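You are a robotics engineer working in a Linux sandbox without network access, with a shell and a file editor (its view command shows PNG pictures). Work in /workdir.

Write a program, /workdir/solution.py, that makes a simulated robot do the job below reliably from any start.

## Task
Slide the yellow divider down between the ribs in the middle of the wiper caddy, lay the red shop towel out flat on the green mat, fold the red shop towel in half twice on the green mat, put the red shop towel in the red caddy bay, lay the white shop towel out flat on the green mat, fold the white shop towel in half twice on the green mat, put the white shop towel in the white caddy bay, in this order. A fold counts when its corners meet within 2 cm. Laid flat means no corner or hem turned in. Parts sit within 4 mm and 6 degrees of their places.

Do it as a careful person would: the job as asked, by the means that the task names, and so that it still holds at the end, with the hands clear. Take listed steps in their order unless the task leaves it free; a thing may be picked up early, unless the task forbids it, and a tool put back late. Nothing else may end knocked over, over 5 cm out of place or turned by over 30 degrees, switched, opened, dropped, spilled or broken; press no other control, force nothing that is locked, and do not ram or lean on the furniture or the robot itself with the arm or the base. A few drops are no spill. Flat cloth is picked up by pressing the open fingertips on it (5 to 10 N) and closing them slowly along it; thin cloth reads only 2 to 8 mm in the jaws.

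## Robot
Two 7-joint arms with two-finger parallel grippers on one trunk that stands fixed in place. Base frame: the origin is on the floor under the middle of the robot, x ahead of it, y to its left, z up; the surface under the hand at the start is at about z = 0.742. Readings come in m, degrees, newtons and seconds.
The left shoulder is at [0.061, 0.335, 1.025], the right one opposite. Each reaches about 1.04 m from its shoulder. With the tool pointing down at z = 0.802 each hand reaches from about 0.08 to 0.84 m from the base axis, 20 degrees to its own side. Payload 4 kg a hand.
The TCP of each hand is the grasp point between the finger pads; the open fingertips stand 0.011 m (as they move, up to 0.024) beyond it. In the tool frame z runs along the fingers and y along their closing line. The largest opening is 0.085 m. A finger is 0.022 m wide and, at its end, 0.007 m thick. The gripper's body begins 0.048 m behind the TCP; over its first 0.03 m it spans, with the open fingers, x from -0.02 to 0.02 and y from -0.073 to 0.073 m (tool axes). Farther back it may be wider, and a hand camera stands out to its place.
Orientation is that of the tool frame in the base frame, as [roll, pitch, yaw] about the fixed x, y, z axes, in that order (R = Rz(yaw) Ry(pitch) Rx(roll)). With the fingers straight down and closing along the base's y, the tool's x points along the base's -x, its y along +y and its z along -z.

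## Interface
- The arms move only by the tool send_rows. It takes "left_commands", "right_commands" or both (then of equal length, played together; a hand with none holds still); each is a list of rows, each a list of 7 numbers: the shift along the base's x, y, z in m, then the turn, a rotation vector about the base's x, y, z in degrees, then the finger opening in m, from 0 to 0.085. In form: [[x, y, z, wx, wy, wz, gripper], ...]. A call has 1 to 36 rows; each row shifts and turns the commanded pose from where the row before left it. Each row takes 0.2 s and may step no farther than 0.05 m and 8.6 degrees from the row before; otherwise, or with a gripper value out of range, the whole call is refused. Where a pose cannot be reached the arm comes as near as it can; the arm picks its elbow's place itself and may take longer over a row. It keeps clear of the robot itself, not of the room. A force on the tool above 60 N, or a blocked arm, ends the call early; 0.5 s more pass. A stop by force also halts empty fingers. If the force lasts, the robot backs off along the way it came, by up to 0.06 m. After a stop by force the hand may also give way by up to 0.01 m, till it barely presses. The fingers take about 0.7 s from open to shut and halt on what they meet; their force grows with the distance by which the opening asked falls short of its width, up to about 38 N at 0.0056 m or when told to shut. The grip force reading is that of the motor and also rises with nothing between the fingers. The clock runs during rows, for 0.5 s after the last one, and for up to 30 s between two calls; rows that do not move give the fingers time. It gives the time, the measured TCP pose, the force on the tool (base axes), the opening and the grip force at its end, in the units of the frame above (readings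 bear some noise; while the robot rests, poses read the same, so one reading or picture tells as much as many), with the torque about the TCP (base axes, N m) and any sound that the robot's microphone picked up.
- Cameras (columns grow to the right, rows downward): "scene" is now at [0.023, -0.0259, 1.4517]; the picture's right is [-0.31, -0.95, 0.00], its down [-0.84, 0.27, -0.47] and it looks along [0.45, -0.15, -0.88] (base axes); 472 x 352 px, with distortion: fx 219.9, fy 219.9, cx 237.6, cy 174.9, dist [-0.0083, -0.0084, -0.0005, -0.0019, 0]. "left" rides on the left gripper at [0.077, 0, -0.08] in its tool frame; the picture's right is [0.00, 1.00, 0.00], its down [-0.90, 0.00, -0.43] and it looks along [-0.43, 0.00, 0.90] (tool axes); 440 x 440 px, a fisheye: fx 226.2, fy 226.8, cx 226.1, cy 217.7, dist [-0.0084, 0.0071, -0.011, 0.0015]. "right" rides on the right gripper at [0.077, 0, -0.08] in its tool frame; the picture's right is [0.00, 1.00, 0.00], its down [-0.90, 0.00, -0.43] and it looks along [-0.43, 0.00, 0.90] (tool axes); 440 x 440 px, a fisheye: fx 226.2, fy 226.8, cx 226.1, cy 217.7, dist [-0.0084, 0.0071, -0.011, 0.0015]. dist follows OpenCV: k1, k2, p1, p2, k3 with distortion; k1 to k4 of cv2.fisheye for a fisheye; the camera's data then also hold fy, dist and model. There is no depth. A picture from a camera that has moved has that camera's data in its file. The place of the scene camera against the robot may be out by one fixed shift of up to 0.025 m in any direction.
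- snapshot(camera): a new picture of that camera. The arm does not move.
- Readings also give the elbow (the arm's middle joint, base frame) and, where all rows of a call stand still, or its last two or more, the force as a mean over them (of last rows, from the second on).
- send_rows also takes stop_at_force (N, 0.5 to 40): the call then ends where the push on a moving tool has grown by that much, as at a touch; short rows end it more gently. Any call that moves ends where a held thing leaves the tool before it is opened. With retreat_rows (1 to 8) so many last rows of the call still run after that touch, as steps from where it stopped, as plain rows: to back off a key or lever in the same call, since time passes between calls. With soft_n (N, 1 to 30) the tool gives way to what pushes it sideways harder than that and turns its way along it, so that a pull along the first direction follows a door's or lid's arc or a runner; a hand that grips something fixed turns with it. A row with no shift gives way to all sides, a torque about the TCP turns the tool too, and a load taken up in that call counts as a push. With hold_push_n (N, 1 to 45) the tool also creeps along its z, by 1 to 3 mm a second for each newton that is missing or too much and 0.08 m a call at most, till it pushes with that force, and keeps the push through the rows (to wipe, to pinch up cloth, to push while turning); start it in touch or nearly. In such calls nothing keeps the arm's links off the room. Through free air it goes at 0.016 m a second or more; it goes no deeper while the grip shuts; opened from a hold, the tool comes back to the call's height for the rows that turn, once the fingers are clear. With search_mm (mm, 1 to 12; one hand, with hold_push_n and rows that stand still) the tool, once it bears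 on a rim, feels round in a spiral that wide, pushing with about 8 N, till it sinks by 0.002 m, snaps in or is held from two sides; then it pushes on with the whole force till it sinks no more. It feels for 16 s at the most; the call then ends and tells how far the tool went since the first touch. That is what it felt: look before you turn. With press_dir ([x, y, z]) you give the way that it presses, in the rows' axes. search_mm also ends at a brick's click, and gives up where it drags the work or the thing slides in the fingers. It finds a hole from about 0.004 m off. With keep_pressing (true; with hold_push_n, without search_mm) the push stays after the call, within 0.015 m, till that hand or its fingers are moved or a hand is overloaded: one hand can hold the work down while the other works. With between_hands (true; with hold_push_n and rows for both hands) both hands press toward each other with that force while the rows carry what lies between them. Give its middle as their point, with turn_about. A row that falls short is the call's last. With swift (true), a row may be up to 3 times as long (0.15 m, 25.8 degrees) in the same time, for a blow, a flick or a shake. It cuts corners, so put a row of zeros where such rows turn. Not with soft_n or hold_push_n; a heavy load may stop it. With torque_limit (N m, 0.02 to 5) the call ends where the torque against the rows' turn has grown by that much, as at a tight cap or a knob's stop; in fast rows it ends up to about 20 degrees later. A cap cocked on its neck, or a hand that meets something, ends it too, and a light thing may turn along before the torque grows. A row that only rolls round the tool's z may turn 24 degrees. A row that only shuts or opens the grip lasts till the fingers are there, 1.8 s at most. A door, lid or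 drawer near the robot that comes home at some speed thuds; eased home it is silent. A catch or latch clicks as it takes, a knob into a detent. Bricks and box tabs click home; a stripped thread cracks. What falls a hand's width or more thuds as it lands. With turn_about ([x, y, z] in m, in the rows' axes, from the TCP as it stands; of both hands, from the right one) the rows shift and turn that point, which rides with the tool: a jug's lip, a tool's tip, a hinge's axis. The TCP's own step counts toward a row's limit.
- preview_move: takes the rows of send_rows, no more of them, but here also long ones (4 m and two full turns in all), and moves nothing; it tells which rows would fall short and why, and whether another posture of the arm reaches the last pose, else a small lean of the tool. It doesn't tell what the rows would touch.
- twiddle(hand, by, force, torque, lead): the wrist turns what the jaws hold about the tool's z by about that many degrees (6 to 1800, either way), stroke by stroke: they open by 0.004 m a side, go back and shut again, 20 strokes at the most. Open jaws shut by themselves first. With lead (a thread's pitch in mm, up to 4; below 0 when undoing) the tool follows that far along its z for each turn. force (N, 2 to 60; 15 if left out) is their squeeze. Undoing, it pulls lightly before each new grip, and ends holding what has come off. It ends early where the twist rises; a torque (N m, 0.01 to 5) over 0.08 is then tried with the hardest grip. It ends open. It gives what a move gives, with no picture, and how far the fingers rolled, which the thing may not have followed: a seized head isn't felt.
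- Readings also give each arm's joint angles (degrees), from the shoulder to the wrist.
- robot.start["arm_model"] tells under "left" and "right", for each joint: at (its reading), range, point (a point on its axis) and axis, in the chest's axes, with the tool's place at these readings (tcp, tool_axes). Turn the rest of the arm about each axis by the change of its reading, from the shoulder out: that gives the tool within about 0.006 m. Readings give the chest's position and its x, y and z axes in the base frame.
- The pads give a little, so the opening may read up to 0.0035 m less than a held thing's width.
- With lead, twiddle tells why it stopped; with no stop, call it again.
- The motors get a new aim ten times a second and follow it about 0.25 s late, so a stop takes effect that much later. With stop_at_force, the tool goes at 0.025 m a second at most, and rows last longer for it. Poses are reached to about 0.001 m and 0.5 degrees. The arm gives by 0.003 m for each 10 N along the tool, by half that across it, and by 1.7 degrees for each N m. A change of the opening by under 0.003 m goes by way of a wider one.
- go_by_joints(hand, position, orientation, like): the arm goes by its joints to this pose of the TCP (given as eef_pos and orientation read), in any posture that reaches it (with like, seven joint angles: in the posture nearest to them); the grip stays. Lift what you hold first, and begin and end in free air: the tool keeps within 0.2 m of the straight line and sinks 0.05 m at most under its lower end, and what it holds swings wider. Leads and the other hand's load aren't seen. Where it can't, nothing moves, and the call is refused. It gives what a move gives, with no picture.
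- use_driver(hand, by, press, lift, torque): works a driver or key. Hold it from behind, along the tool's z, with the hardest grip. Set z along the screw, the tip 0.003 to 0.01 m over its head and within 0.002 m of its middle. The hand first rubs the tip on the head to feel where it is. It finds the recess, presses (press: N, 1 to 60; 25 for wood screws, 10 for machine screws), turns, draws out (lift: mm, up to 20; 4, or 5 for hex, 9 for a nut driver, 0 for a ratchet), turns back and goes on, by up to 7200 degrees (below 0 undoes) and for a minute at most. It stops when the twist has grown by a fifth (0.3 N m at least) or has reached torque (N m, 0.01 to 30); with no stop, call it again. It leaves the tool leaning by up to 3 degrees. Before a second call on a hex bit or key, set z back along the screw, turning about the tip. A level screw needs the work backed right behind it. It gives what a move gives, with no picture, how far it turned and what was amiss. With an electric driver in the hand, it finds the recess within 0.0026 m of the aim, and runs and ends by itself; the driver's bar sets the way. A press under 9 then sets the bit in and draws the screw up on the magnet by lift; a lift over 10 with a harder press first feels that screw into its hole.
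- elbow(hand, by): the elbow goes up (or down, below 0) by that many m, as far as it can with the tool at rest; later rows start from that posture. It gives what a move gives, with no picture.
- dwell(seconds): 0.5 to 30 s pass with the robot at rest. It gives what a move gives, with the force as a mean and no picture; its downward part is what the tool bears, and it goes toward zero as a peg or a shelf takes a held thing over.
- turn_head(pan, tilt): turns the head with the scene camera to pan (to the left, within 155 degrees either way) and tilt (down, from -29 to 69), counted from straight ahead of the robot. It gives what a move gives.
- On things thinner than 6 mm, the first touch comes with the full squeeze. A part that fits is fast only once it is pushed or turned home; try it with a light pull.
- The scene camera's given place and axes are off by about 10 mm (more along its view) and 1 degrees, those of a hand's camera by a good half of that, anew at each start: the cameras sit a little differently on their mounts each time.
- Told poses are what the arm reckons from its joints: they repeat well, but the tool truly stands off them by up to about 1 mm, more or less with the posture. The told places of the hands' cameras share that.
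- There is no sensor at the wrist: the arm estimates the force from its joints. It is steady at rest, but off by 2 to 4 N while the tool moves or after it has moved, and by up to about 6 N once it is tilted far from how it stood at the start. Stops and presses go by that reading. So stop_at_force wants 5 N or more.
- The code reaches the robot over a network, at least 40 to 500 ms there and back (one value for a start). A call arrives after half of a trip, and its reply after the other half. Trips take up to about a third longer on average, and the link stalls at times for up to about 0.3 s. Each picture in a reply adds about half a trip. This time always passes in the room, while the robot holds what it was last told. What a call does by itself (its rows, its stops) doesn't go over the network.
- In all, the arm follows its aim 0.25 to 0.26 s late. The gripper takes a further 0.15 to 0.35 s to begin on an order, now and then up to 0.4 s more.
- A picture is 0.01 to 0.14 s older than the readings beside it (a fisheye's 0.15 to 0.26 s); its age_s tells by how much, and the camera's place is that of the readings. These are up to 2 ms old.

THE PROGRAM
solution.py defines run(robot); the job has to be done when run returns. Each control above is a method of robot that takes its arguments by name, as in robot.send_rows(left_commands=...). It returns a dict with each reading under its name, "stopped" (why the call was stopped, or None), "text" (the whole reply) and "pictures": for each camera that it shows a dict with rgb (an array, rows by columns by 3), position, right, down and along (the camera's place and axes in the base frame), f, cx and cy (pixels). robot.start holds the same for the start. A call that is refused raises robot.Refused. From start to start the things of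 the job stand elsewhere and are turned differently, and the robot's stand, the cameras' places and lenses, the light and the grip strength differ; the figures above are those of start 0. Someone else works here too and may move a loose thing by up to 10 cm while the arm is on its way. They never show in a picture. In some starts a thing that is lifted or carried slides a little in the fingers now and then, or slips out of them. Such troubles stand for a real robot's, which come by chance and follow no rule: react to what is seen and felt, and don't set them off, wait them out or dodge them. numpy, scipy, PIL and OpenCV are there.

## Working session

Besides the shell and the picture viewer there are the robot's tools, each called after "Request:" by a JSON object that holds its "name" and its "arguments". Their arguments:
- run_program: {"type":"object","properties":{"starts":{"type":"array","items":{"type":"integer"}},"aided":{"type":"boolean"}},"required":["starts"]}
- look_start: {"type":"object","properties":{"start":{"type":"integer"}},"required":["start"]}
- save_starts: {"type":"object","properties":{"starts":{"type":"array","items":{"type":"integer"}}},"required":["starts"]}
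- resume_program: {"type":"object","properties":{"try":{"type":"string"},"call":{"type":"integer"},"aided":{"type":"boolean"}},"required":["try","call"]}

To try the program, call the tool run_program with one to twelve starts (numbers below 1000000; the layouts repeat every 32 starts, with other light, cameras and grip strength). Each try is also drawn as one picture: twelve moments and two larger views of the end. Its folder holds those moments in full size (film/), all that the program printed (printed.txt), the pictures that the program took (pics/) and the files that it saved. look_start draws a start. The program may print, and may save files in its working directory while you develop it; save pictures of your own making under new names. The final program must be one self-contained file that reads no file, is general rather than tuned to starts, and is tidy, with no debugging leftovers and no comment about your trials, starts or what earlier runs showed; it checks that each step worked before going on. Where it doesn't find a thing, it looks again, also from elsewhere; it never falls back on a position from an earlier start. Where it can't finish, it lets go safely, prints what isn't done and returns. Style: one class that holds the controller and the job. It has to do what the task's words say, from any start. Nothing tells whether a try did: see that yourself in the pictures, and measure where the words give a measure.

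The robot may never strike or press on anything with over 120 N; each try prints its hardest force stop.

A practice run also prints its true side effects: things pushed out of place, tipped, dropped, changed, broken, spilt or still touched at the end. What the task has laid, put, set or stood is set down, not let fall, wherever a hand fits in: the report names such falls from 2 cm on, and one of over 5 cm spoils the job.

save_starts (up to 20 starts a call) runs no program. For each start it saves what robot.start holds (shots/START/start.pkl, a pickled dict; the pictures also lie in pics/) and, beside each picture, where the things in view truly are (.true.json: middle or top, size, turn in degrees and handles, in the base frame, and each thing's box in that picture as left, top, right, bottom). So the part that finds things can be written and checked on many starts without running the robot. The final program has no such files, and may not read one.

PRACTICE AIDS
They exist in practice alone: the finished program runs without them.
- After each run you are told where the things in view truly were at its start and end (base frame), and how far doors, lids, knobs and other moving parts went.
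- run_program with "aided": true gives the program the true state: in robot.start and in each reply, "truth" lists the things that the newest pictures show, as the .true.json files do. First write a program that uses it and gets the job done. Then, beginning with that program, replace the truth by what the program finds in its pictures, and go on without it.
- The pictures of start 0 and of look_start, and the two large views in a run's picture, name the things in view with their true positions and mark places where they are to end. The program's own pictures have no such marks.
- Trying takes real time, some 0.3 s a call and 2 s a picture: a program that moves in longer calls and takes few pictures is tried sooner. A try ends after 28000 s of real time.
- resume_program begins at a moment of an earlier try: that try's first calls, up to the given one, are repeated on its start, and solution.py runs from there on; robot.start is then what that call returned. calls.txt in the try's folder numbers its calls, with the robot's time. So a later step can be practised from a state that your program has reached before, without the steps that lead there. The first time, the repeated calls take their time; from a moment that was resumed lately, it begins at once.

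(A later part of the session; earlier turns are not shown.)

```bash
cd /workdir; cat src/00_head.py src/10_motion.py
```

```text
"""Fits the divider into the wiper caddy, then spreads, folds and stows both shop towels."""
import itertools

import cv2
import numpy as np
from scipy.ndimage import gaussian_filter1d
from scipy.optimize import least_squares
from scipy.spatial.transform import Rotation

HANDS = ("left", "right")
SIDE = {"left": 1.0, "right": -1.0}
OTHER = {"left": "right", "right": "left"}

# The robot (m). A pose is [x, y, z, yaw, lean x, lean y, opening]: the yaw turns the hand that
# points straight down, and the lean (degrees) tips its wrist toward +x or +y.
SHOULDER = np.array([0.06, 0.33, 1.025])
WRIST_TO_TCP = 0.31
WRIST_RANGE = (0.275, 0.718)
POINTING_DOWN = Rotation.from_euler("xyz", [180, 0, 180], degrees=True)
PARKED_JOINTS = [-30.0, 21.0, 0.0, 87.0, 0.0, 72.0, 120.0]
OPEN = 0.085
FINGERTIP = 0.024
FINGER_WIDTH = 0.022

# The things (m).
MAT_Z = 0.742
TABLE_Z = MAT_Z - 0.002
TRAVEL_Z = MAT_Z + 0.13
MAT_SIZE = np.array([0.365, 0.4])
TOWEL_SIDE = 0.298
TOUCH_Z = MAT_Z + FINGERTIP + 0.003
PINCH_GAP = 0.045
TAIL = 0.014
LANDING = (30.0, 0.004)
FOLD_PUSH = 8.0
STACK_PUSH = 18.0
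STACK_GAP = 0.06
STACK_INSETS = (0.013, 0.018)
STACK_STRETCH = 0.004
STRIP_BEARING = 147.0
SQUEEZE_STEP = 0.005
DIVIDER_SIZE = np.array([0.194, 0.006, 0.06])
DIVIDER_CORNERS = np.array(list(itertools.product((-0.5, 0.5), repeat=3))) * DIVIDER_SIZE
# How freely a fit shifts (m) and turns (degrees) the divider on its length, thickness and height.
STANDING = np.array([0.03, 0.03, 0.0003, 0.2, 0.2, 10.0])
LYING = np.array([0.03, 0.001, 0.03, 0.3, 10.0, 0.3])
HELD = np.array([0.02, 0.003, 0.0001, 0.1, 0.05, 1.0])
SEATED = np.array([0.003, 0.0005, 0.02, 0.1, 3.0, 0.1])
CADDY_FLOOR_Z = TABLE_Z + 0.004
CADDY_RIM_Z = TABLE_Z + 0.045
SEATED_Z = CADDY_FLOOR_Z + DIVIDER_SIZE[2] / 2
CADDY_SIZE = np.array([0.4, 0.204])
BAY_OFFSET = 0.1
LABEL_SIZE = np.array([0.165, 0.17])

# Colours as log(R/G) and log(B/G), counted from the table top's.
TABLE_TINT = np.array([0.2, -0.28])
TINTS = (("table", (0.0, 0.0)), ("green", (-0.57, 0.04)), ("red", (0.5, 0.22)),
         ("white", (-0.18, 0.26)), ("yellow", (0.03, -0.8)), ("yellow", (-0.17, -0.27)))


class TowelJob:
    """Moves the two arms, reads their cameras and does the job step by step.

    A step that goes wrong raises RuntimeError; the caller makes the hands safe and tries again.
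    """

    def __init__(self, robot):
        self.robot = robot
        self.now = robot.start
        self.aim = {hand: self.measured(hand, 0.0, OPEN) for hand in HANDS}
        self.mount_error = {hand: np.zeros(6) for hand in HANDS}
        self.survey = []
        self.mat = None
        self.caddy = None

    # ------------------------------------------------------------------ poses

    @staticmethod
    def rotation(pose):
        lean = Rotation.from_rotvec([-pose[5], pose[4], 0.0], degrees=True)
        return lean * Rotation.from_euler("z", pose[3], degrees=True) * POINTING_DOWN

    @staticmethod
    def unit(degrees):
        return np.array([np.cos(np.radians(degrees)), np.sin(np.radians(degrees))])

    @staticmethod
    def bearing(vector):
        return float(np.degrees(np.arctan2(vector[1], vector[0])))

    @staticmethod
    def nearest_turn(angle, to, period=360.0):
        return angle + period * np.round((to - angle) / period)

    @staticmethod
    def altered(pose, by=(0.0, 0.0, 0.0), z=None, gap=None):
        pose = np.array(pose, float)
        pose[:len(by)] += by
        if z is not None:
            pose[2] = z
        if gap is not None:
            pose[6] = gap
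        return pose

    def pose_of(self, at, rotation, near_yaw, gap):
        up = -rotation.apply([0.0, 0.0, 1.0])
        lean = np.degrees(np.arccos(np.clip(up[2], -1, 1))) * up[:2] / (np.hypot(*up[:2]) + 1e-12)
        pose = np.r_[at, 0.0, lean, gap]
        yaw = (self.rotation(pose).inv() * rotation).as_rotvec(degrees=True)[2]
        pose[3] = self.nearest_turn(-yaw, near_yaw)
        return pose

    def measured(self, hand, near_yaw=None, gap=None):
        rotation = Rotation.from_euler("xyz", self.now[hand + "_orientation"], degrees=True)
        if near_yaw is None:
            near_yaw, gap = self.aim[hand][3], self.aim[hand][6]
        return self.pose_of(self.now[hand + "_eef_pos"], rotation, near_yaw, gap)

    def shortfall(self, hand, pose):
        """The shift that brings the wrist of this pose into the range that the arm serves."""
        arm = pose[:3] - self.rotation(pose).apply([0.0, 0.0, WRIST_TO_TCP]) - SHOULDER * [1.0, SIDE[hand], 1.0]
        length = np.linalg.norm(arm)
        return arm * (np.clip(length, *WRIST_RANGE) / length - 1.0)

    def overreach(self, hand, pose):
        return np.linalg.norm(self.shortfall(hand, pose))

    def within_reach(self, hand, pose):
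        shift = self.shortfall(hand, pose)
        return self.altered(pose, by=shift * max(1.0 - 0.006 / (np.linalg.norm(shift) + 1e-9), 0.0))

    def reach(self, hand, at, yaw, gap, lean=(0.0, 0.0), pivot=FINGERTIP):
        """An upright hand at `at`, leaned as far as it takes about a point `pivot` below its TCP."""
        inward = SHOULDER[:2] * [1.0, SIDE[hand]] - np.asarray(at[:2])
        inward /= np.linalg.norm(inward)
        poses = []
        for more in sorted(range(-20, 46), key=abs):
            pose = np.r_[at, yaw, lean + more * inward, gap]
            pose[:3] -= self.rotation(pose).apply([0.0, 0.0, pivot]) + [0.0, 0.0, pivot]
            if not self.overreach(hand, pose):
                return pose
            poses.append(pose)
        return min(poses, key=lambda pose: self.overreach(hand, pose))

    def gap(self, hand):
        return self.now[hand + "_finger_gap"]

    def force(self, hand):
        return np.array(self.now[hand + "_wrist_force"])

    # ------------------------------------------------------------------ moving

    def plan(self, legs):
        """Cuts legs into rows of poses. A leg holds a pose for each hand that moves, and may hold
        `step` (m a row), `rows` (the least number) and `ramp` (the opening changes gradually)."""
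        hands = [hand for hand in HANDS if any(hand in leg for leg in legs)]
        tracks = {hand: [self.aim[hand]] for hand in hands}
        for leg in legs:
            ends = {hand: (tracks[hand][-1], leg.get(hand, tracks[hand][-1])) for hand in hands}
            count = leg.get("rows", 1)
            for start, end in ends.values():
                turn = abs(end[3] - start[3]) + np.linalg.norm(end[4:6] - start[4:6])
                count = max(count, np.linalg.norm(end[:3] - start[:3]) / leg.get("step", 0.042),
                            turn / 8.2)
            count = int(np.ceil(count))
            for hand, (start, end) in ends.items():
                for pose in np.linspace(start, end, count + 1)[1:]:
                    pose = self.within_reach(hand, pose) if hand in leg else pose
                    tracks[hand].append(pose if leg.get("ramp") else self.altered(pose, gap=end[6]))
        return tracks

    def rows_of(self, track):
        return [[*map(float, end[:3] - start[:3]),
                 *map(float, (self.rotation(end) * self.rotation(start).inv()).as_rotvec(degrees=True)),
                 float(np.clip(end[6], 0.0, OPEN))] for start, end in zip(track, track[1:])]

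    def attempt(self, *legs, **options):
        """Plays the legs, and tells whether they were played to their end."""
        tracks = self.plan(legs)
        for first in range(0, len(next(iter(tracks.values()))) - 1, 36):
            parts = {hand: track[first:first + 37] for hand, track in tracks.items()}
            rows = {hand + "_commands": self.rows_of(part) for hand, part in parts.items()}
            self.now = self.robot.send_rows(**rows, **options)
            cut = bool(self.now["stopped"]) or "out of reach" in self.now["text"]
            for hand, part in parts.items():
                self.follow(hand, part, cut, "hold_push_n" in options)
            if cut:
                return False
        return True

    def follow(self, hand, track, cut, pushed):
        """Keeps the aim in step with the robot's own commanded pose."""
        if cut:
            here = np.array(self.now[hand + "_eef_pos"])
            rotation = Rotation.from_euler("xyz", self.now[hand + "_orientation"], degrees=True)
            reached = min(track, key=lambda pose: np.linalg.norm(pose[:3] - here)
                          + 0.1 * (self.rotation(pose) * rotation.inv()).magnitude())
            self.aim[hand] = self.measured(hand, reached[3], reached[6])
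            return
        self.aim[hand] = track[-1].copy()
        actual = self.measured(hand)
        if pushed:
            self.aim[hand][2] = actual[2] - 0.0003 * self.force(hand)[2]
        elif np.linalg.norm(self.force(hand)) < 3.5:
            if np.linalg.norm(actual[:3] - self.aim[hand][:3]) > 0.002:
                self.aim[hand][:3] = actual[:3]
            if np.linalg.norm(actual[3:6] - self.aim[hand][3:6]) > 0.8:
                self.aim[hand][3:6] = actual[3:6]

    def move(self, *legs, **options):
        if not self.attempt(*legs, **options):
            raise RuntimeError(self.now["stopped"] or "a pose was out of reach")

    def parking(self, hand):
        """A pose out of the other arm's way."""
        return self.reach(hand, [0.45, 0.55 * SIDE[hand], MAT_Z + 0.27], 90.0 * SIDE[hand], OPEN)

    def unwind(self, hand):
        """Parks the hand by way of its joints, which brings the arm into its roomiest posture."""
        pose = self.parking(hand)
        orientation = self.rotation(pose).as_euler("xyz", degrees=True)
        try:
            self.now = self.robot.go_by_joints(hand=hand, position=pose[:3].tolist(),
                                               orientation=orientation.tolist(), like=PARKED_JOINTS)
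        except self.robot.Refused:
            return
        self.aim[hand] = self.measured(hand, pose[3], self.aim[hand][6])

    def fly(self, settle=0, **goals):
        """Takes empty hands to their goals, rising clear of the things on the table first."""
        for last in (False, True):
            low = [hand for hand in goals if self.aim[hand][2] < TRAVEL_Z - 0.01]
            legs = [{hand: self.altered(self.aim[hand], z=TRAVEL_Z) for hand in low}] if low else []
            legs.append({hand: self.altered(goal, z=max(goal[2], TRAVEL_Z)) for hand, goal in goals.items()})
            if any(goal[2] < TRAVEL_Z for goal in goals.values()):
                legs.append({**goals, "step": 0.03})
            if settle:
                legs.append({**goals, "rows": settle})
            if self.attempt(*legs):
                return
            if last or self.now["stopped"]:
                raise RuntimeError(self.now["stopped"] or "a pose was out of reach")
            self.attempt({hand: self.altered(self.aim[hand], z=max(self.aim[hand][2], TRAVEL_Z + 0.08))
                          for hand in goals})
            for hand in goals:
                self.unwind(hand)
```

```bash
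cd /workdir; cat src/20_camera.py src/30_mat.py
```

```text
    # ------------------------------------------------------------------ cameras

    def shoot(self, camera):
        return self.view_of(camera, self.robot.snapshot(camera=camera)["pictures"][camera])

    def view_of(self, camera, picture):
        """A picture with its camera's place, the pixels that show the room, and their tints."""
        view = dict(picture, camera=camera,
                    axes=np.array([picture["right"], picture["down"], picture["along"]], float))
        rgb = cv2.GaussianBlur(np.asarray(picture["rgb"], np.float32), (0, 0), 0.7)
        rows, columns = np.indices(rgb.shape[:2])
        free = np.ones(rgb.shape[:2], bool)
        if camera != "scene":
            aside, gap = np.abs(columns - picture["cx"]), self.gap(camera)
            free = (rows < 243) | ((aside < max(1300 * gap - 50, 600 * gap - 8)) & (rows < 345))
            free |= (aside > 48 + 950 * gap) & (rows < 285)
            free &= np.hypot(columns - picture["cx"], rows - picture["cy"]) < 240
        free[:2], free[-2:], free[:, :2], free[:, -2:] = False, False, False, False
        view["image"], view["free"] = rgb, free
        view["table"] = self.table_colour(view)
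        return view

    @staticmethod
    def tint(rgb):
        logs = np.log(np.maximum(rgb, 0.0) + 3.0)
        return logs[..., [0, 2]] - logs[..., [1]]

    def table_colour(self, view):
        """The table top's colour in this picture, the reference for all other colours."""
        rgb = view["image"][view["free"] & (view["image"][..., 1] > 50)]
        tints, centre = self.tint(rgb), TABLE_TINT
        for radius in (0.2, 0.12, 0.08):
            near = np.linalg.norm(tints - centre, axis=1) < radius
            if near.sum() < 200:
                return 130.0 * np.exp([centre[0], 0.0, centre[1]])
            centre = np.median(tints[near], axis=0)
        return np.median(rgb[near], axis=0)

    def placed(self, view, error=None):
        """The camera's place and axes, with the error of its mount taken out."""
        if error is None:
            error = self.mount_error.get(view["camera"], np.zeros(6))
        return (view["position"] + error[:3] @ view["axes"],
                Rotation.from_rotvec(error[3:]).as_matrix() @ view["axes"])

    def project(self, view, points):
        position, axes = self.placed(view)
        x, y, z = np.moveaxis((np.asarray(points, float) - position) @ axes.T, -1, 0)
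        k = view["dist"]
        if view["model"] == "fisheye":
            radius = np.hypot(x, y) + 1e-12
            angle = np.arctan2(radius, z)
            scale = angle * np.polyval([k[3], k[2], k[1], k[0], 1.0], angle ** 2) / radius
        else:
            z = np.maximum(z, 1e-6)
            scale = np.polyval([k[1], k[0], 1.0], np.minimum((x * x + y * y) / z ** 2, 2.5)) / z
        return np.stack([view["cx"] + view["f"] * x * scale, view["cy"] + view["fy"] * y * scale], -1)

    def rays(self, view, pixels, error=None):
        """The place of a hand's camera and the directions in which it sees these pixels."""
        position, axes = self.placed(view, error)
        offset = (np.asarray(pixels, float) - [view["cx"], view["cy"]]) / [view["f"], view["fy"]]
        radius = np.linalg.norm(offset, axis=-1, keepdims=True) + 1e-12
        angle, k = radius, view["dist"]
        for _ in range(5):
            angle = radius / np.polyval([k[3], k[2], k[1], k[0], 1.0], angle ** 2)
        return position, np.concatenate([offset / radius * np.sin(angle), np.cos(angle)], -1) @ axes

    def on_level(self, view, pixels, z, error=None):
        position, directions = self.rays(view, pixels, error)
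        return position[:2] + directions[..., :2] * (z - position[2]) / directions[..., 2:]

    @staticmethod
    def read(view, pixels):
        """Colours (over the table's) at a 2D array of pixels, and where they show the room."""
        u, v = np.moveaxis(pixels.astype(np.float32), -1, 0)
        rgb = cv2.remap(view["image"], u, v, cv2.INTER_LINEAR)
        seen = cv2.remap(view["free"].astype(np.uint8), u, v, cv2.INTER_NEAREST) > 0
        return rgb * (130.0 / view["table"]), seen

    def sample(self, view, points):
        return self.read(view, self.project(view, points))

    def top_view(self, view, centre, half, z, cell):
        """The picture as a map of the level z: its colours, what is seen, and the cells' places."""
        steps = np.arange(-half, half, cell)
        places = np.stack(np.meshgrid(centre[0] + steps, centre[1] + steps, indexing="ij"), -1)
        rgb, seen = self.sample(view, np.dstack([places, np.full(places.shape[:2], z)]))
        return rgb, seen, places

    def mask_of(self, rgb, colour):
        tints = self.tint(rgb)
        nearest = np.argmin([np.linalg.norm(tints - tint, axis=-1) for _, tint in TINTS], axis=0)
        return np.array([name == colour for name, _ in TINTS])[nearest] & (rgb.max(axis=-1) > 40)

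    @staticmethod
    def patches(mask, least=1):
        """The connected parts of a mask with their holes filled, the largest first."""
        contours, _ = cv2.findContours(mask.astype(np.uint8), cv2.RETR_EXTERNAL, cv2.CHAIN_APPROX_NONE)
        contours = sorted((c for c in contours if cv2.contourArea(c) >= least),
                          key=cv2.contourArea, reverse=True)
        return [cv2.drawContours(np.zeros(mask.shape, np.uint8), [c], -1, 1, -1) > 0 for c in contours]

    def box_of(self, points, near_turn=0.0):
        """Middle, size and turn of the least rectangle round the points, turned about as given."""
        _, _, turn = cv2.minAreaRect(np.asarray(points, np.float32) * 1000)
        turn = self.nearest_turn(turn, near_turn, 90.0)
        axes = np.array([self.unit(turn), self.unit(turn + 90)])
        low, high = (points @ axes.T).min(axis=0), (points @ axes.T).max(axis=0)
        return (low + high) / 2 @ axes, high - low, turn

    def sharpen(self, view, pixels, across):
        """Moves pixels along `across` onto the edge there. Gives those that lie on a clear edge,
        and the colours beyond it."""
        across = across / (np.linalg.norm(across, axis=1, keepdims=True) + 1e-12)
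        offsets = np.linspace(-4.0, 4.0, 33)
        rgb, seen = self.read(view, pixels[:, None] + offsets[:, None] * across[:, None])
        near, far = rgb[:, :4].mean(axis=1), rgb[:, -4:].mean(axis=1)
        contrast = np.linalg.norm(far - near, axis=1)
        clear = seen.all(axis=1) & (contrast > 25)
        share = np.einsum("ijk,ik->ij", rgb - near[:, None], far - near)[clear] / contrast[clear, None] ** 2
        crossing = [np.interp(0.5, np.maximum.accumulate(row), offsets) for row in share]
        return pixels[clear] + np.reshape(crossing, (-1, 1)) * across[clear], far[clear]

    def border(self, view, mask, every=1):
        """The pixels on the outer border of a mask of the picture, and the colours beyond them."""
        contours, _ = cv2.findContours(mask.astype(np.uint8), cv2.RETR_EXTERNAL, cv2.CHAIN_APPROX_NONE)
        pixels = [contour[::every, 0] for contour in contours if len(contour) > 12]
        if not pixels:
            return np.zeros((0, 2)), np.zeros((0, 3))
        u, v = np.vstack(pixels).T
        down, right = np.gradient(cv2.GaussianBlur(mask.astype(np.float32), (0, 0), 2.0))
        return self.sharpen(view, np.stack([u, v], -1).astype(float), -np.stack([right[v, u], down[v, u]], -1))

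    def coloured(self, view, colour):
        """The mask of the picture's pixels that have this colour."""
        return self.mask_of(view["image"] * (130.0 / view["table"]), colour) & view["free"]

    def outside_box(self, points, box, size):
        """How far level points lie outside a rectangle (x, y, turn); below 0 inside it."""
        axes = np.array([self.unit(box[2]), self.unit(box[2] + 90)])
        return (np.abs((points - box[:2]) @ axes.T) - np.asarray(size) / 2).max(axis=-1)

    def looking_at(self, hand, target, height, yaw=None):
        """The pose whose camera stands `height` above the mat's level, over the target."""
        yaw = 90.0 * SIDE[hand] if yaw is None else yaw
        at = np.asarray(target[:2]) + (0.077 - 0.03 * height) * self.unit(yaw)
        return self.reach(hand, [*at, MAT_Z + height - 0.08], yaw, OPEN, pivot=height - 0.08)

    def look(self, hand, pose):
        self.fly(settle=2, **{hand: pose, OTHER[hand]: self.parking(OTHER[hand])})
        return self.shoot(hand)

    # ------------------------------------------------------------------ the mat

    def mat_in(self, view):
        """Middle and turn of the green patch that best matches the mat, or None."""
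        cell = 0.005
        rgb, seen, places = self.top_view(view, (0.6, 0.0), 0.7, MAT_Z, cell)
        table = self.mask_of(rgb, "table") & seen
        for patch in self.patches(self.mask_of(rgb, "green") & seen, 0.4 * MAT_SIZE.prod() / cell ** 2):
            middle, size, turn = self.box_of(places[patch])
            rim = (cv2.dilate(patch.astype(np.uint8), np.ones((7, 7))) > 0) & ~patch & seen
            if np.abs(size - MAT_SIZE).max() < 0.05 and table[rim].mean() > 0.4:
                return np.r_[middle, turn]
        return None

    def find_mat(self):
        for camera in ("scene", "right", "left"):
            self.mat = self.mat_in(self.view_of(camera, self.robot.start["pictures"][camera]))
            if self.mat is not None:
                return
        for hand, y in itertools.product(("right", "left"), (0.1, -0.05, 0.3)):
            self.fly(**{hand: self.looking_at(hand, (0.52, y * SIDE[hand]), 0.42),
                        OTHER[hand]: self.parking(OTHER[hand])})
            for camera in (hand, "scene"):
                self.mat = self.mat_in(self.shoot(camera))
                if self.mat is not None:
                    return
        raise RuntimeError("the green mat was not found")

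    def on_mat(self, ahead, left):
        return self.mat[:2] + ahead * self.unit(self.mat[2]) + left * self.unit(self.mat[2] + 90)

    def search(self, finder, name, views=()):
        """What `finder` finds in these views or, failing that, in new ones from all round the mat."""
        for view in views:
            found = finder(view)
            if found is not None:
                return found
        for hand, ahead, aside, yaw in (("right", 0.05, 0.0, 0), ("right", 0.05, 0.3, 90),
                                        ("left", 0.05, 0.3, 90), ("right", 0.2, 0.1, 90),
                                        ("left", 0.2, 0.1, 90), ("left", -0.05, 0.0, 0)):
            pose = self.looking_at(hand, self.on_mat(ahead, aside * SIDE[hand]), 0.38, yaw * SIDE[hand])
            found = finder(self.look(hand, pose))
            if found is not None:
                return found
        raise RuntimeError(f"the {name} was not found")

    def look_down_on(self, place, height, finder, name):
        """Looks from above at a thing thought to be there, and follows it if it is elsewhere."""
        for _ in range(3):
            hand = "right" if place[1] < self.mat[1] + 0.15 else "left"
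            view = self.look(hand, self.looking_at(hand, place, height))
            found = self.search(finder, name, [view])
            seen_at = np.atleast_2d(found[0] if isinstance(found, tuple) else found)[:, :2].mean(axis=0)
            if np.linalg.norm(seen_at - place[:2]) < 0.17 * height:
                break
            place = seen_at
        return view, found

    def calibrate(self, hand):
        """Finds how the hand's camera sits on its mount, from several views of the mat's edges."""
        views = []
        for yaw, height, ahead, aside in ((0, 0.33, -0.03, 0.03), (170, 0.3, -0.02, 0.05),
                                          (130, 0.22, -0.1, 0.12), (90, 0.33, 0.0, 0.03)):
            pose = self.looking_at(hand, self.on_mat(ahead, aside * SIDE[hand]), height, yaw * SIDE[hand])
            views.append(self.look(hand, pose))
            if len(views) == 1 and self.mat_in(views[0]) is not None:
                self.mat = self.mat_in(views[0])
        self.fit_mount(hand, views)
        self.survey += views

    def fit_mount(self, hand, views):
        edges = []
        for view in views:
            pixels, beyond = self.border(view, self.coloured(view, "green"), every=6)
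            edges.append(pixels[self.mask_of(beyond, "table")])

        def off_edge(guess):
            points = [self.on_level(view, pixels, MAT_Z, guess[:6]) for view, pixels in zip(views, edges)]
            return self.outside_box(np.vstack(points), guess[6:9], guess[9:])

        guess = np.r_[self.mount_error[hand], self.mat, MAT_SIZE]
        for span in (0.04, 0.004):
            near = np.abs(off_edge(guess)) < span
            if near.sum() < 150:
                raise RuntimeError("too little of the mat's edge was seen")
            fit = least_squares(lambda x: 1000 * np.r_[off_edge(x)[near], 0.05 * x[:3], 0.03 * x[3:6],
                                                       3.0 * (x[9:] - MAT_SIZE)],
                                guess, loss="soft_l1", f_scale=0.4, x_scale="jac")
            guess = fit.x
        self.mount_error[hand], self.mat = guess[:6], guess[6:9]
```

```bash
cd /workdir; cat src/40_divider.py src/41_divider.py
```

```text
    # ------------------------------------------------------------------ seeing caddy and divider

    def caddy_in(self, view):
        """The caddy's middle and the bearing of its red bay, from the bays' labels, or None."""
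        cell = 0.004
        rgb, seen, places = self.top_view(view, self.mat, 0.72, CADDY_FLOOR_Z, cell)
        pale = self.mask_of(rgb, "white") & seen
        bare = (self.mask_of(rgb, "table") | self.mask_of(rgb, "green")) & seen
        for patch in self.patches(self.mask_of(rgb, "red") & seen, 0.3 * LABEL_SIZE.prod() / cell ** 2):
            rim = (cv2.dilate(patch.astype(np.uint8), np.ones((7, 7))) > 0) & ~patch & seen
            middle, _, turn = self.box_of(places[patch])
            scores = {}
            for way in turn + 90.0 * np.arange(4):
                other = np.r_[middle - 1.8 * BAY_OFFSET * self.unit(way), way]
                area = self.outside_box(places, other, (0.16, 0.08)) < 0
                scores[way] = np.mean((pale & (rgb[..., 1] > 140))[area]) - 5 * np.mean(bare[area])
            way = max(scores, key=scores.get)
            if pale[rim].mean() > 0.5 and scores[way] > 0.15:
                along = places[patch] @ self.unit(way)
                back = middle @ self.unit(way) - along.min() + BAY_OFFSET - LABEL_SIZE[0] / 2
                return np.r_[middle - back * self.unit(way), way]
        return None

    def fit_caddy(self, view, caddy):
        """Refines the caddy's pose on the edges of its labels, seen from above."""
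        def off_label(points, guess):
            return np.min([self.outside_box(points, guess[:3] + np.r_[bay * self.unit(guess[2]), 0.0],
                                            LABEL_SIZE + guess[3]) for bay in (-BAY_OFFSET, BAY_OFFSET)], axis=0)

        guess = np.r_[caddy, 0.0]
        pixels, _ = self.border(view, self.coloured(view, "red"), every=2)
        for span in (0.03, 0.004, 0.002):
            points = self.on_level(view, pixels, CADDY_FLOOR_Z)
            points = points[np.abs(off_label(points, guess)) < span]
            if len(points) < 40:
                raise RuntimeError("the caddy's labels were not seen well")
            guess = least_squares(lambda x: 1000 * np.r_[off_label(points, x), 3.0 * x[3]], guess,
                                  loss="soft_l1", f_scale=0.3, x_scale="jac").x
            pixels = self.label_edges(view, guess[:3])
        return guess[:3]

    def label_edges(self, view, caddy):
        spots, ways = [], []
        for bay, side in itertools.product((-BAY_OFFSET, BAY_OFFSET), range(4)):
            outward, along = self.unit(caddy[2] + 90 * side), self.unit(caddy[2] + 90 * side + 90)
            if side % 2 or outward @ self.unit(caddy[2]) * bay < 0:
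                middle = caddy[:2] + bay * self.unit(caddy[2]) + outward * LABEL_SIZE[side % 2] / 2
                for offset in np.linspace(-0.075, 0.075, 15 if side % 2 else 50):
                    spots.append([*(middle + offset * along), CADDY_FLOOR_Z])
                    ways.append([*(0.001 * outward), 0.0])
        pixels = self.project(view, spots)
        pixels, beyond = self.sharpen(view, pixels, self.project(view, np.add(spots, ways)) - pixels)
        return pixels[~self.mask_of(beyond, "yellow")]

    @staticmethod
    def off_divider(plate, position, directions):
        """The angles by which sight lines pass outside the divider. A plate is its middle and its
        rotation, whose axes run along its length, its thickness and its height."""
        sights = plate[0] + plate[1].apply(DIVIDER_CORNERS) - position
        normals = np.cross(sights[:, None], sights[None])[~np.eye(8, dtype=bool)]
        normals /= np.linalg.norm(normals, axis=1, keepdims=True) + 1e-15
        return (directions @ normals[(normals @ sights.T < 1e-9).all(axis=1)].T).max(axis=-1)

    def fit_divider(self, view, plate, slack):
        """Fits the plate to the yellow outline; `slack` tells how freely it shifts and turns along
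        its axes. Gives the plate and the share by which it covers the yellow of the picture."""
        def moved(x):
            return plate[0] + plate[1].apply(x[:3] * slack[:3]), \
                plate[1] * Rotation.from_rotvec(x[3:6] * slack[3:], degrees=True)

        rows, columns = np.indices(view["free"].shape)
        position, grid = self.rays(view, np.dstack([columns, rows]))
        region = self.off_divider(plate, position, grid) < 0.2
        yellow = self.coloured(view, "yellow") & region
        pixels, beyond = self.border(view, yellow)
        _, directions = self.rays(view, pixels[beyond.max(axis=1) > 75])
        if len(directions) < 40:
            return plate, 0.0
        x = least_squares(lambda x: np.r_[view["f"] * self.off_divider(moved(x), position, directions) - x[6], x],
                          np.zeros(7), loss="soft_l1", f_scale=0.4).x
        lit = (view["image"] * (130.0 / view["table"])).max(axis=-1) > 75
        model = (view["f"] * self.off_divider(moved(x), position, grid) < 1.0) & view["free"] & (lit | yellow)
        return moved(x), (model & yellow).sum() / (model | yellow).sum()

    def divider_in(self, view):
        """The divider's plate, standing or lying, or None."""
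        cell = 0.003
        rgb, seen, places = self.top_view(view, self.mat, 0.66, SEATED_Z, cell)
        best = (None, 0.7)
        for patch in self.patches(self.mask_of(rgb, "yellow") & seen, 20)[:2]:
            middle, size, turn = self.box_of(places[patch])
            turn += 90.0 * (size[1] > size[0])
            for lying, end in itertools.product((False, True), (0.0, -0.5, 0.5)):
                at = np.r_[middle + end * (DIVIDER_SIZE[0] - size.max()) * self.unit(turn), SEATED_Z]
                if lying:
                    at = np.r_[self.on_level(view, self.project(view, at), MAT_Z + 0.003), MAT_Z + 0.003]
                plate = at, Rotation.from_euler("xz", [90.0 * lying, turn], degrees=True)
                best = max(best, self.fit_divider(view, plate, LYING if lying else STANDING), key=lambda fit: fit[1])
        return best[0]

    # ------------------------------------------------------------------ fitting the divider

    def locate_caddy(self):
        rough = self.search(self.caddy_in, "caddy", self.survey[::-1]) if self.caddy is None else self.caddy
        self.caddy = self.fit_caddy(*self.look_down_on(rough, 0.24, self.caddy_in, "caddy"))

    def locate_divider(self):
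        rough = self.search(self.divider_in, "divider", self.survey[::-1])
        return self.look_down_on(rough[0], 0.25, self.divider_in, "divider")[1]

    def holding(self, middle, yaw, tilt, offset, gap=0.0):
        """The pose that holds a standing divider, leaning along it and off its middle by so much."""
        height = middle[2] + DIVIDER_SIZE[2] / 2 - 0.009 + 0.00022 * tilt
        return np.r_[middle[:2] + offset * self.unit(yaw), height, yaw, tilt * self.unit(yaw), gap]

    def choose_hold(self, plate):
        """The hand, yaw, tilt and offset that reach both the divider and its slot. Where it is out
        of reach head on, the jaws come at it a little askew and its loose rest turns along."""
        slot = np.r_[self.caddy[:2], SEATED_Z]
        choices = []
        for hand, way, tilt, offset, askew in itertools.product(
                HANDS, (90, 230), (0, 15, 30, 40, 47, 54), (0.0, 0.02, 0.035, 0.05), range(-24, 25, 3)):
            yaw = self.nearest_turn(self.bearing(plate[1].as_matrix()[:, 0]), way * SIDE[hand], 180) + askew
            final = self.nearest_turn(self.caddy[2] + 90, yaw, 180)
            beyond = max(self.overreach(hand, self.holding(plate[0], yaw, tilt, offset)),
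                         self.overreach(hand, self.holding(slot, final, tilt, offset)))
            cost = 4000 * max(beyond - 0.006, 0.0) + 300 * beyond + abs(askew) + 0.1 * tilt + 100 * offset
            cost += 2 * (hand == "left") + 3 * (abs(yaw) > 180) + 100 * (abs(final) > 285)
            choices.append((cost, hand, yaw, tilt, offset))
        return min(choices)[1:]

    def grip(self, hand, pose):
        """Shuts the jaws on the divider with their full force."""
        for _ in range(3):
            self.attempt({hand: self.altered(pose, gap=0.0), "rows": 3})
            if 0.003 < self.gap(hand) < 0.0075 and self.now[hand + "_grasp_force"] > 15:
                return
            self.attempt({hand: self.altered(pose, gap=0.016), "rows": 2})
        raise RuntimeError("the jaws did not close on the divider")

    def pick_divider(self, plate):
        """Takes the standing divider and lifts it; gives the hand and the tilt and offset of its hold."""
        for _ in range(4):
            hand, yaw, tilt, offset = self.choose_hold(plate)
            pose = self.holding(plate[0], yaw, tilt, offset, gap=0.045)
            over = self.altered(pose, by=np.r_[-0.012 * self.unit(self.bearing(pose[:2])), 0.045])
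            self.fly(settle=2, **{hand: over, OTHER[hand]: self.parking(OTHER[hand])})
            seen, share = self.fit_divider(self.shoot(hand), plate, STANDING)
            if share > 0.7 and np.linalg.norm(seen[0] - plate[0]) < 0.008:
                break
            plate = self.locate_divider()
        else:
            raise RuntimeError("the divider was not where it had been seen")
        pose = self.holding(seen[0], yaw, tilt, offset, gap=0.045)
        self.move({hand: self.altered(pose, by=[0.0, 0.0, 0.03]), "step": 0.015})
        self.move({hand: pose, "step": 0.005}, stop_at_force=15)
        self.move({hand: self.altered(pose, gap=0.014), "rows": 2, "ramp": True})
        self.grip(hand, pose)
        self.move({hand: self.altered(self.aim[hand], by=[0.0, 0.0, 0.056]), "step": 0.012})
        return hand, tilt, offset

    def held_plate(self, hand, view, tilt, offset):
        """The divider as the camera of the holding hand sees it, and how far along it has slid."""
        pose = self.measured(hand)
        middle = pose[:3] - self.holding(np.zeros(3), pose[3], tilt, offset)[:3]
        turn = Rotation.from_euler("z", pose[3], degrees=True)
        fits = [self.fit_divider(view, (middle + turn.apply([slid, 0.0, 0.0]), turn), HELD)
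                for slid in (0.0, 0.012, 0.03)]
        plate, share = max(fits, key=lambda fit: fit[1])
        if share < 0.5 or self.gap(hand) < 0.003:
            raise RuntimeError("the divider is not in the hand")
        return plate, (plate[0] - middle) @ turn.apply([1.0, 0.0, 0.0])

    def level_divider(self, hand, tilt, offset):
        """Stands the divider on the mat between the loosened jaws and takes a new, square hold."""
        middle = np.r_[self.on_mat(0.0, 0.05 * SIDE[hand]), MAT_Z + DIVIDER_SIZE[2] / 2]
        pose = self.holding(middle, self.aim[hand][3], tilt, offset)
        high = max(self.aim[hand][2], pose[2] + 0.075)
        self.move({hand: self.altered(self.aim[hand], z=high), "step": 0.02},
                  {hand: self.altered(pose, z=high), "step": 0.03})
        self.attempt({hand: self.altered(pose, by=[0.0, 0.0, -0.012]), "step": 0.005}, stop_at_force=10)
        self.attempt({hand: self.altered(self.aim[hand], gap=0.012), "rows": 4})
        self.attempt({hand: self.altered(pose, gap=0.012), "step": 0.005})
        self.grip(hand, pose)
        self.move({hand: self.altered(self.aim[hand], by=[0.0, 0.0, 0.054]), "step": 0.02})

    def line_up(self, hand, tilt, offset, slid, nudge):
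        """Hovers with the divider over its slot, corrected by sight. False if it slid in the jaws."""
        yaw = self.nearest_turn(self.caddy[2] + 90, self.aim[hand][3], 180)
        middle = np.r_[self.caddy[:2] - slid * self.unit(yaw), SEATED_Z + 0.048]
        pose = self.holding(middle, yaw, tilt, offset)
        self.move({hand: self.altered(pose, by=[0.0, 0.0, 0.008]), "step": 0.03})
        for _ in range(4):
            self.move({hand: pose, "step": 0.01}, {"rows": 2})
            view = self.shoot(hand)
            plate, now_slid = self.held_plate(hand, view, tilt, offset)
            if abs(now_slid - slid) > 0.0015:
                return False
            rough = self.caddy_in(view)
            if rough is not None and self.label_share(view, self.caddy) < 0.9:
                self.caddy = rough
            self.caddy = self.fit_caddy(view, self.caddy)
            shift = self.caddy[:2] + nudge * self.unit(self.caddy[2]) - plate[0][:2]
            turn = self.nearest_turn(self.caddy[2] + 90 - self.bearing(plate[1].as_matrix()[:, 0]), 0.0, 180)
            middle[:2] += shift
            yaw += turn
            pose = self.holding(middle, yaw, tilt, offset)
            if np.linalg.norm(shift) < 0.0025 and abs(turn) < 1.0:
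                self.move({hand: pose})
                return True
        raise RuntimeError("the divider could not be lined up with its slot")

    def label_share(self, view, caddy):
        """The share of the red label's place that looks red."""
        rgb, seen, places = self.top_view(view, caddy, 0.25, CADDY_FLOOR_Z, 0.004)
        label = np.r_[caddy[:2] + BAY_OFFSET * self.unit(caddy[2]), caddy[2]]
        area = (self.outside_box(places, label, LABEL_SIZE) < 0) & seen
        red = np.any(self.patches(self.mask_of(rgb, "red") & seen) or [~area], axis=0)
        return red[area].sum() / max(area.sum(), 1)

    def slide_in(self, hand, tilt, offset, slid):
        """Lowers the divider between the ribs; backs out again if it catches on them."""
        hover = self.aim[hand].copy()
        if self.attempt({hand: self.altered(hover, by=[0.0, 0.0, -0.02]), "step": 0.002}, stop_at_force=8):
            if abs(self.held_plate(hand, self.shoot(hand), tilt, offset)[1] - slid) < 0.0015:
                self.attempt({hand: self.altered(hover, by=[0.0, 0.0, -0.052]), "step": 0.004}, stop_at_force=12)
                if self.aim[hand][2] < hover[2] - 0.045:
                    return True
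        self.move({hand: self.altered(self.aim[hand], z=hover[2] + 0.008), "step": 0.008})
        return False

    def divider_is_seated(self):
        view = self.look("right", self.looking_at("right", self.caddy[:2] - [0.07, 0.0], 0.28))
        self.caddy = self.fit_caddy(view, self.caddy)
        home = np.r_[self.caddy[:2], SEATED_Z], Rotation.from_euler("z", self.caddy[2] + 90, degrees=True)
        plate, share = self.fit_divider(view, home, SEATED)
        shift = np.abs(home[1].inv().apply(plate[0] - home[0]))
        turn = np.degrees((home[1].inv() * plate[1]).magnitude())
        return share > 0.7 and shift.max() < 0.005 and turn < 3.0

    def insert_divider(self):
        self.locate_caddy()
        hand, tilt, offset = self.pick_divider(self.locate_divider())
        slid = self.held_plate(hand, self.shoot(hand), tilt, offset)[1]
        square = abs(slid) < 0.003
        for nudge in (0.0, 0.0, 0.0007, -0.0007, 0.0014, -0.0014, 0.0):
            if not square:
                self.level_divider(hand, tilt, offset)
                slid = self.held_plate(hand, self.shoot(hand), tilt, offset)[1]
            square = self.line_up(hand, tilt, offset, slid, nudge)
            if square and self.slide_in(hand, tilt, offset, slid):
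                break
        else:
            raise RuntimeError("the divider did not go between the ribs")
        self.attempt({hand: self.altered(self.aim[hand], gap=0.04), "rows": 3})
        if not self.divider_is_seated():
            raise RuntimeError("the divider does not sit in its place")
```

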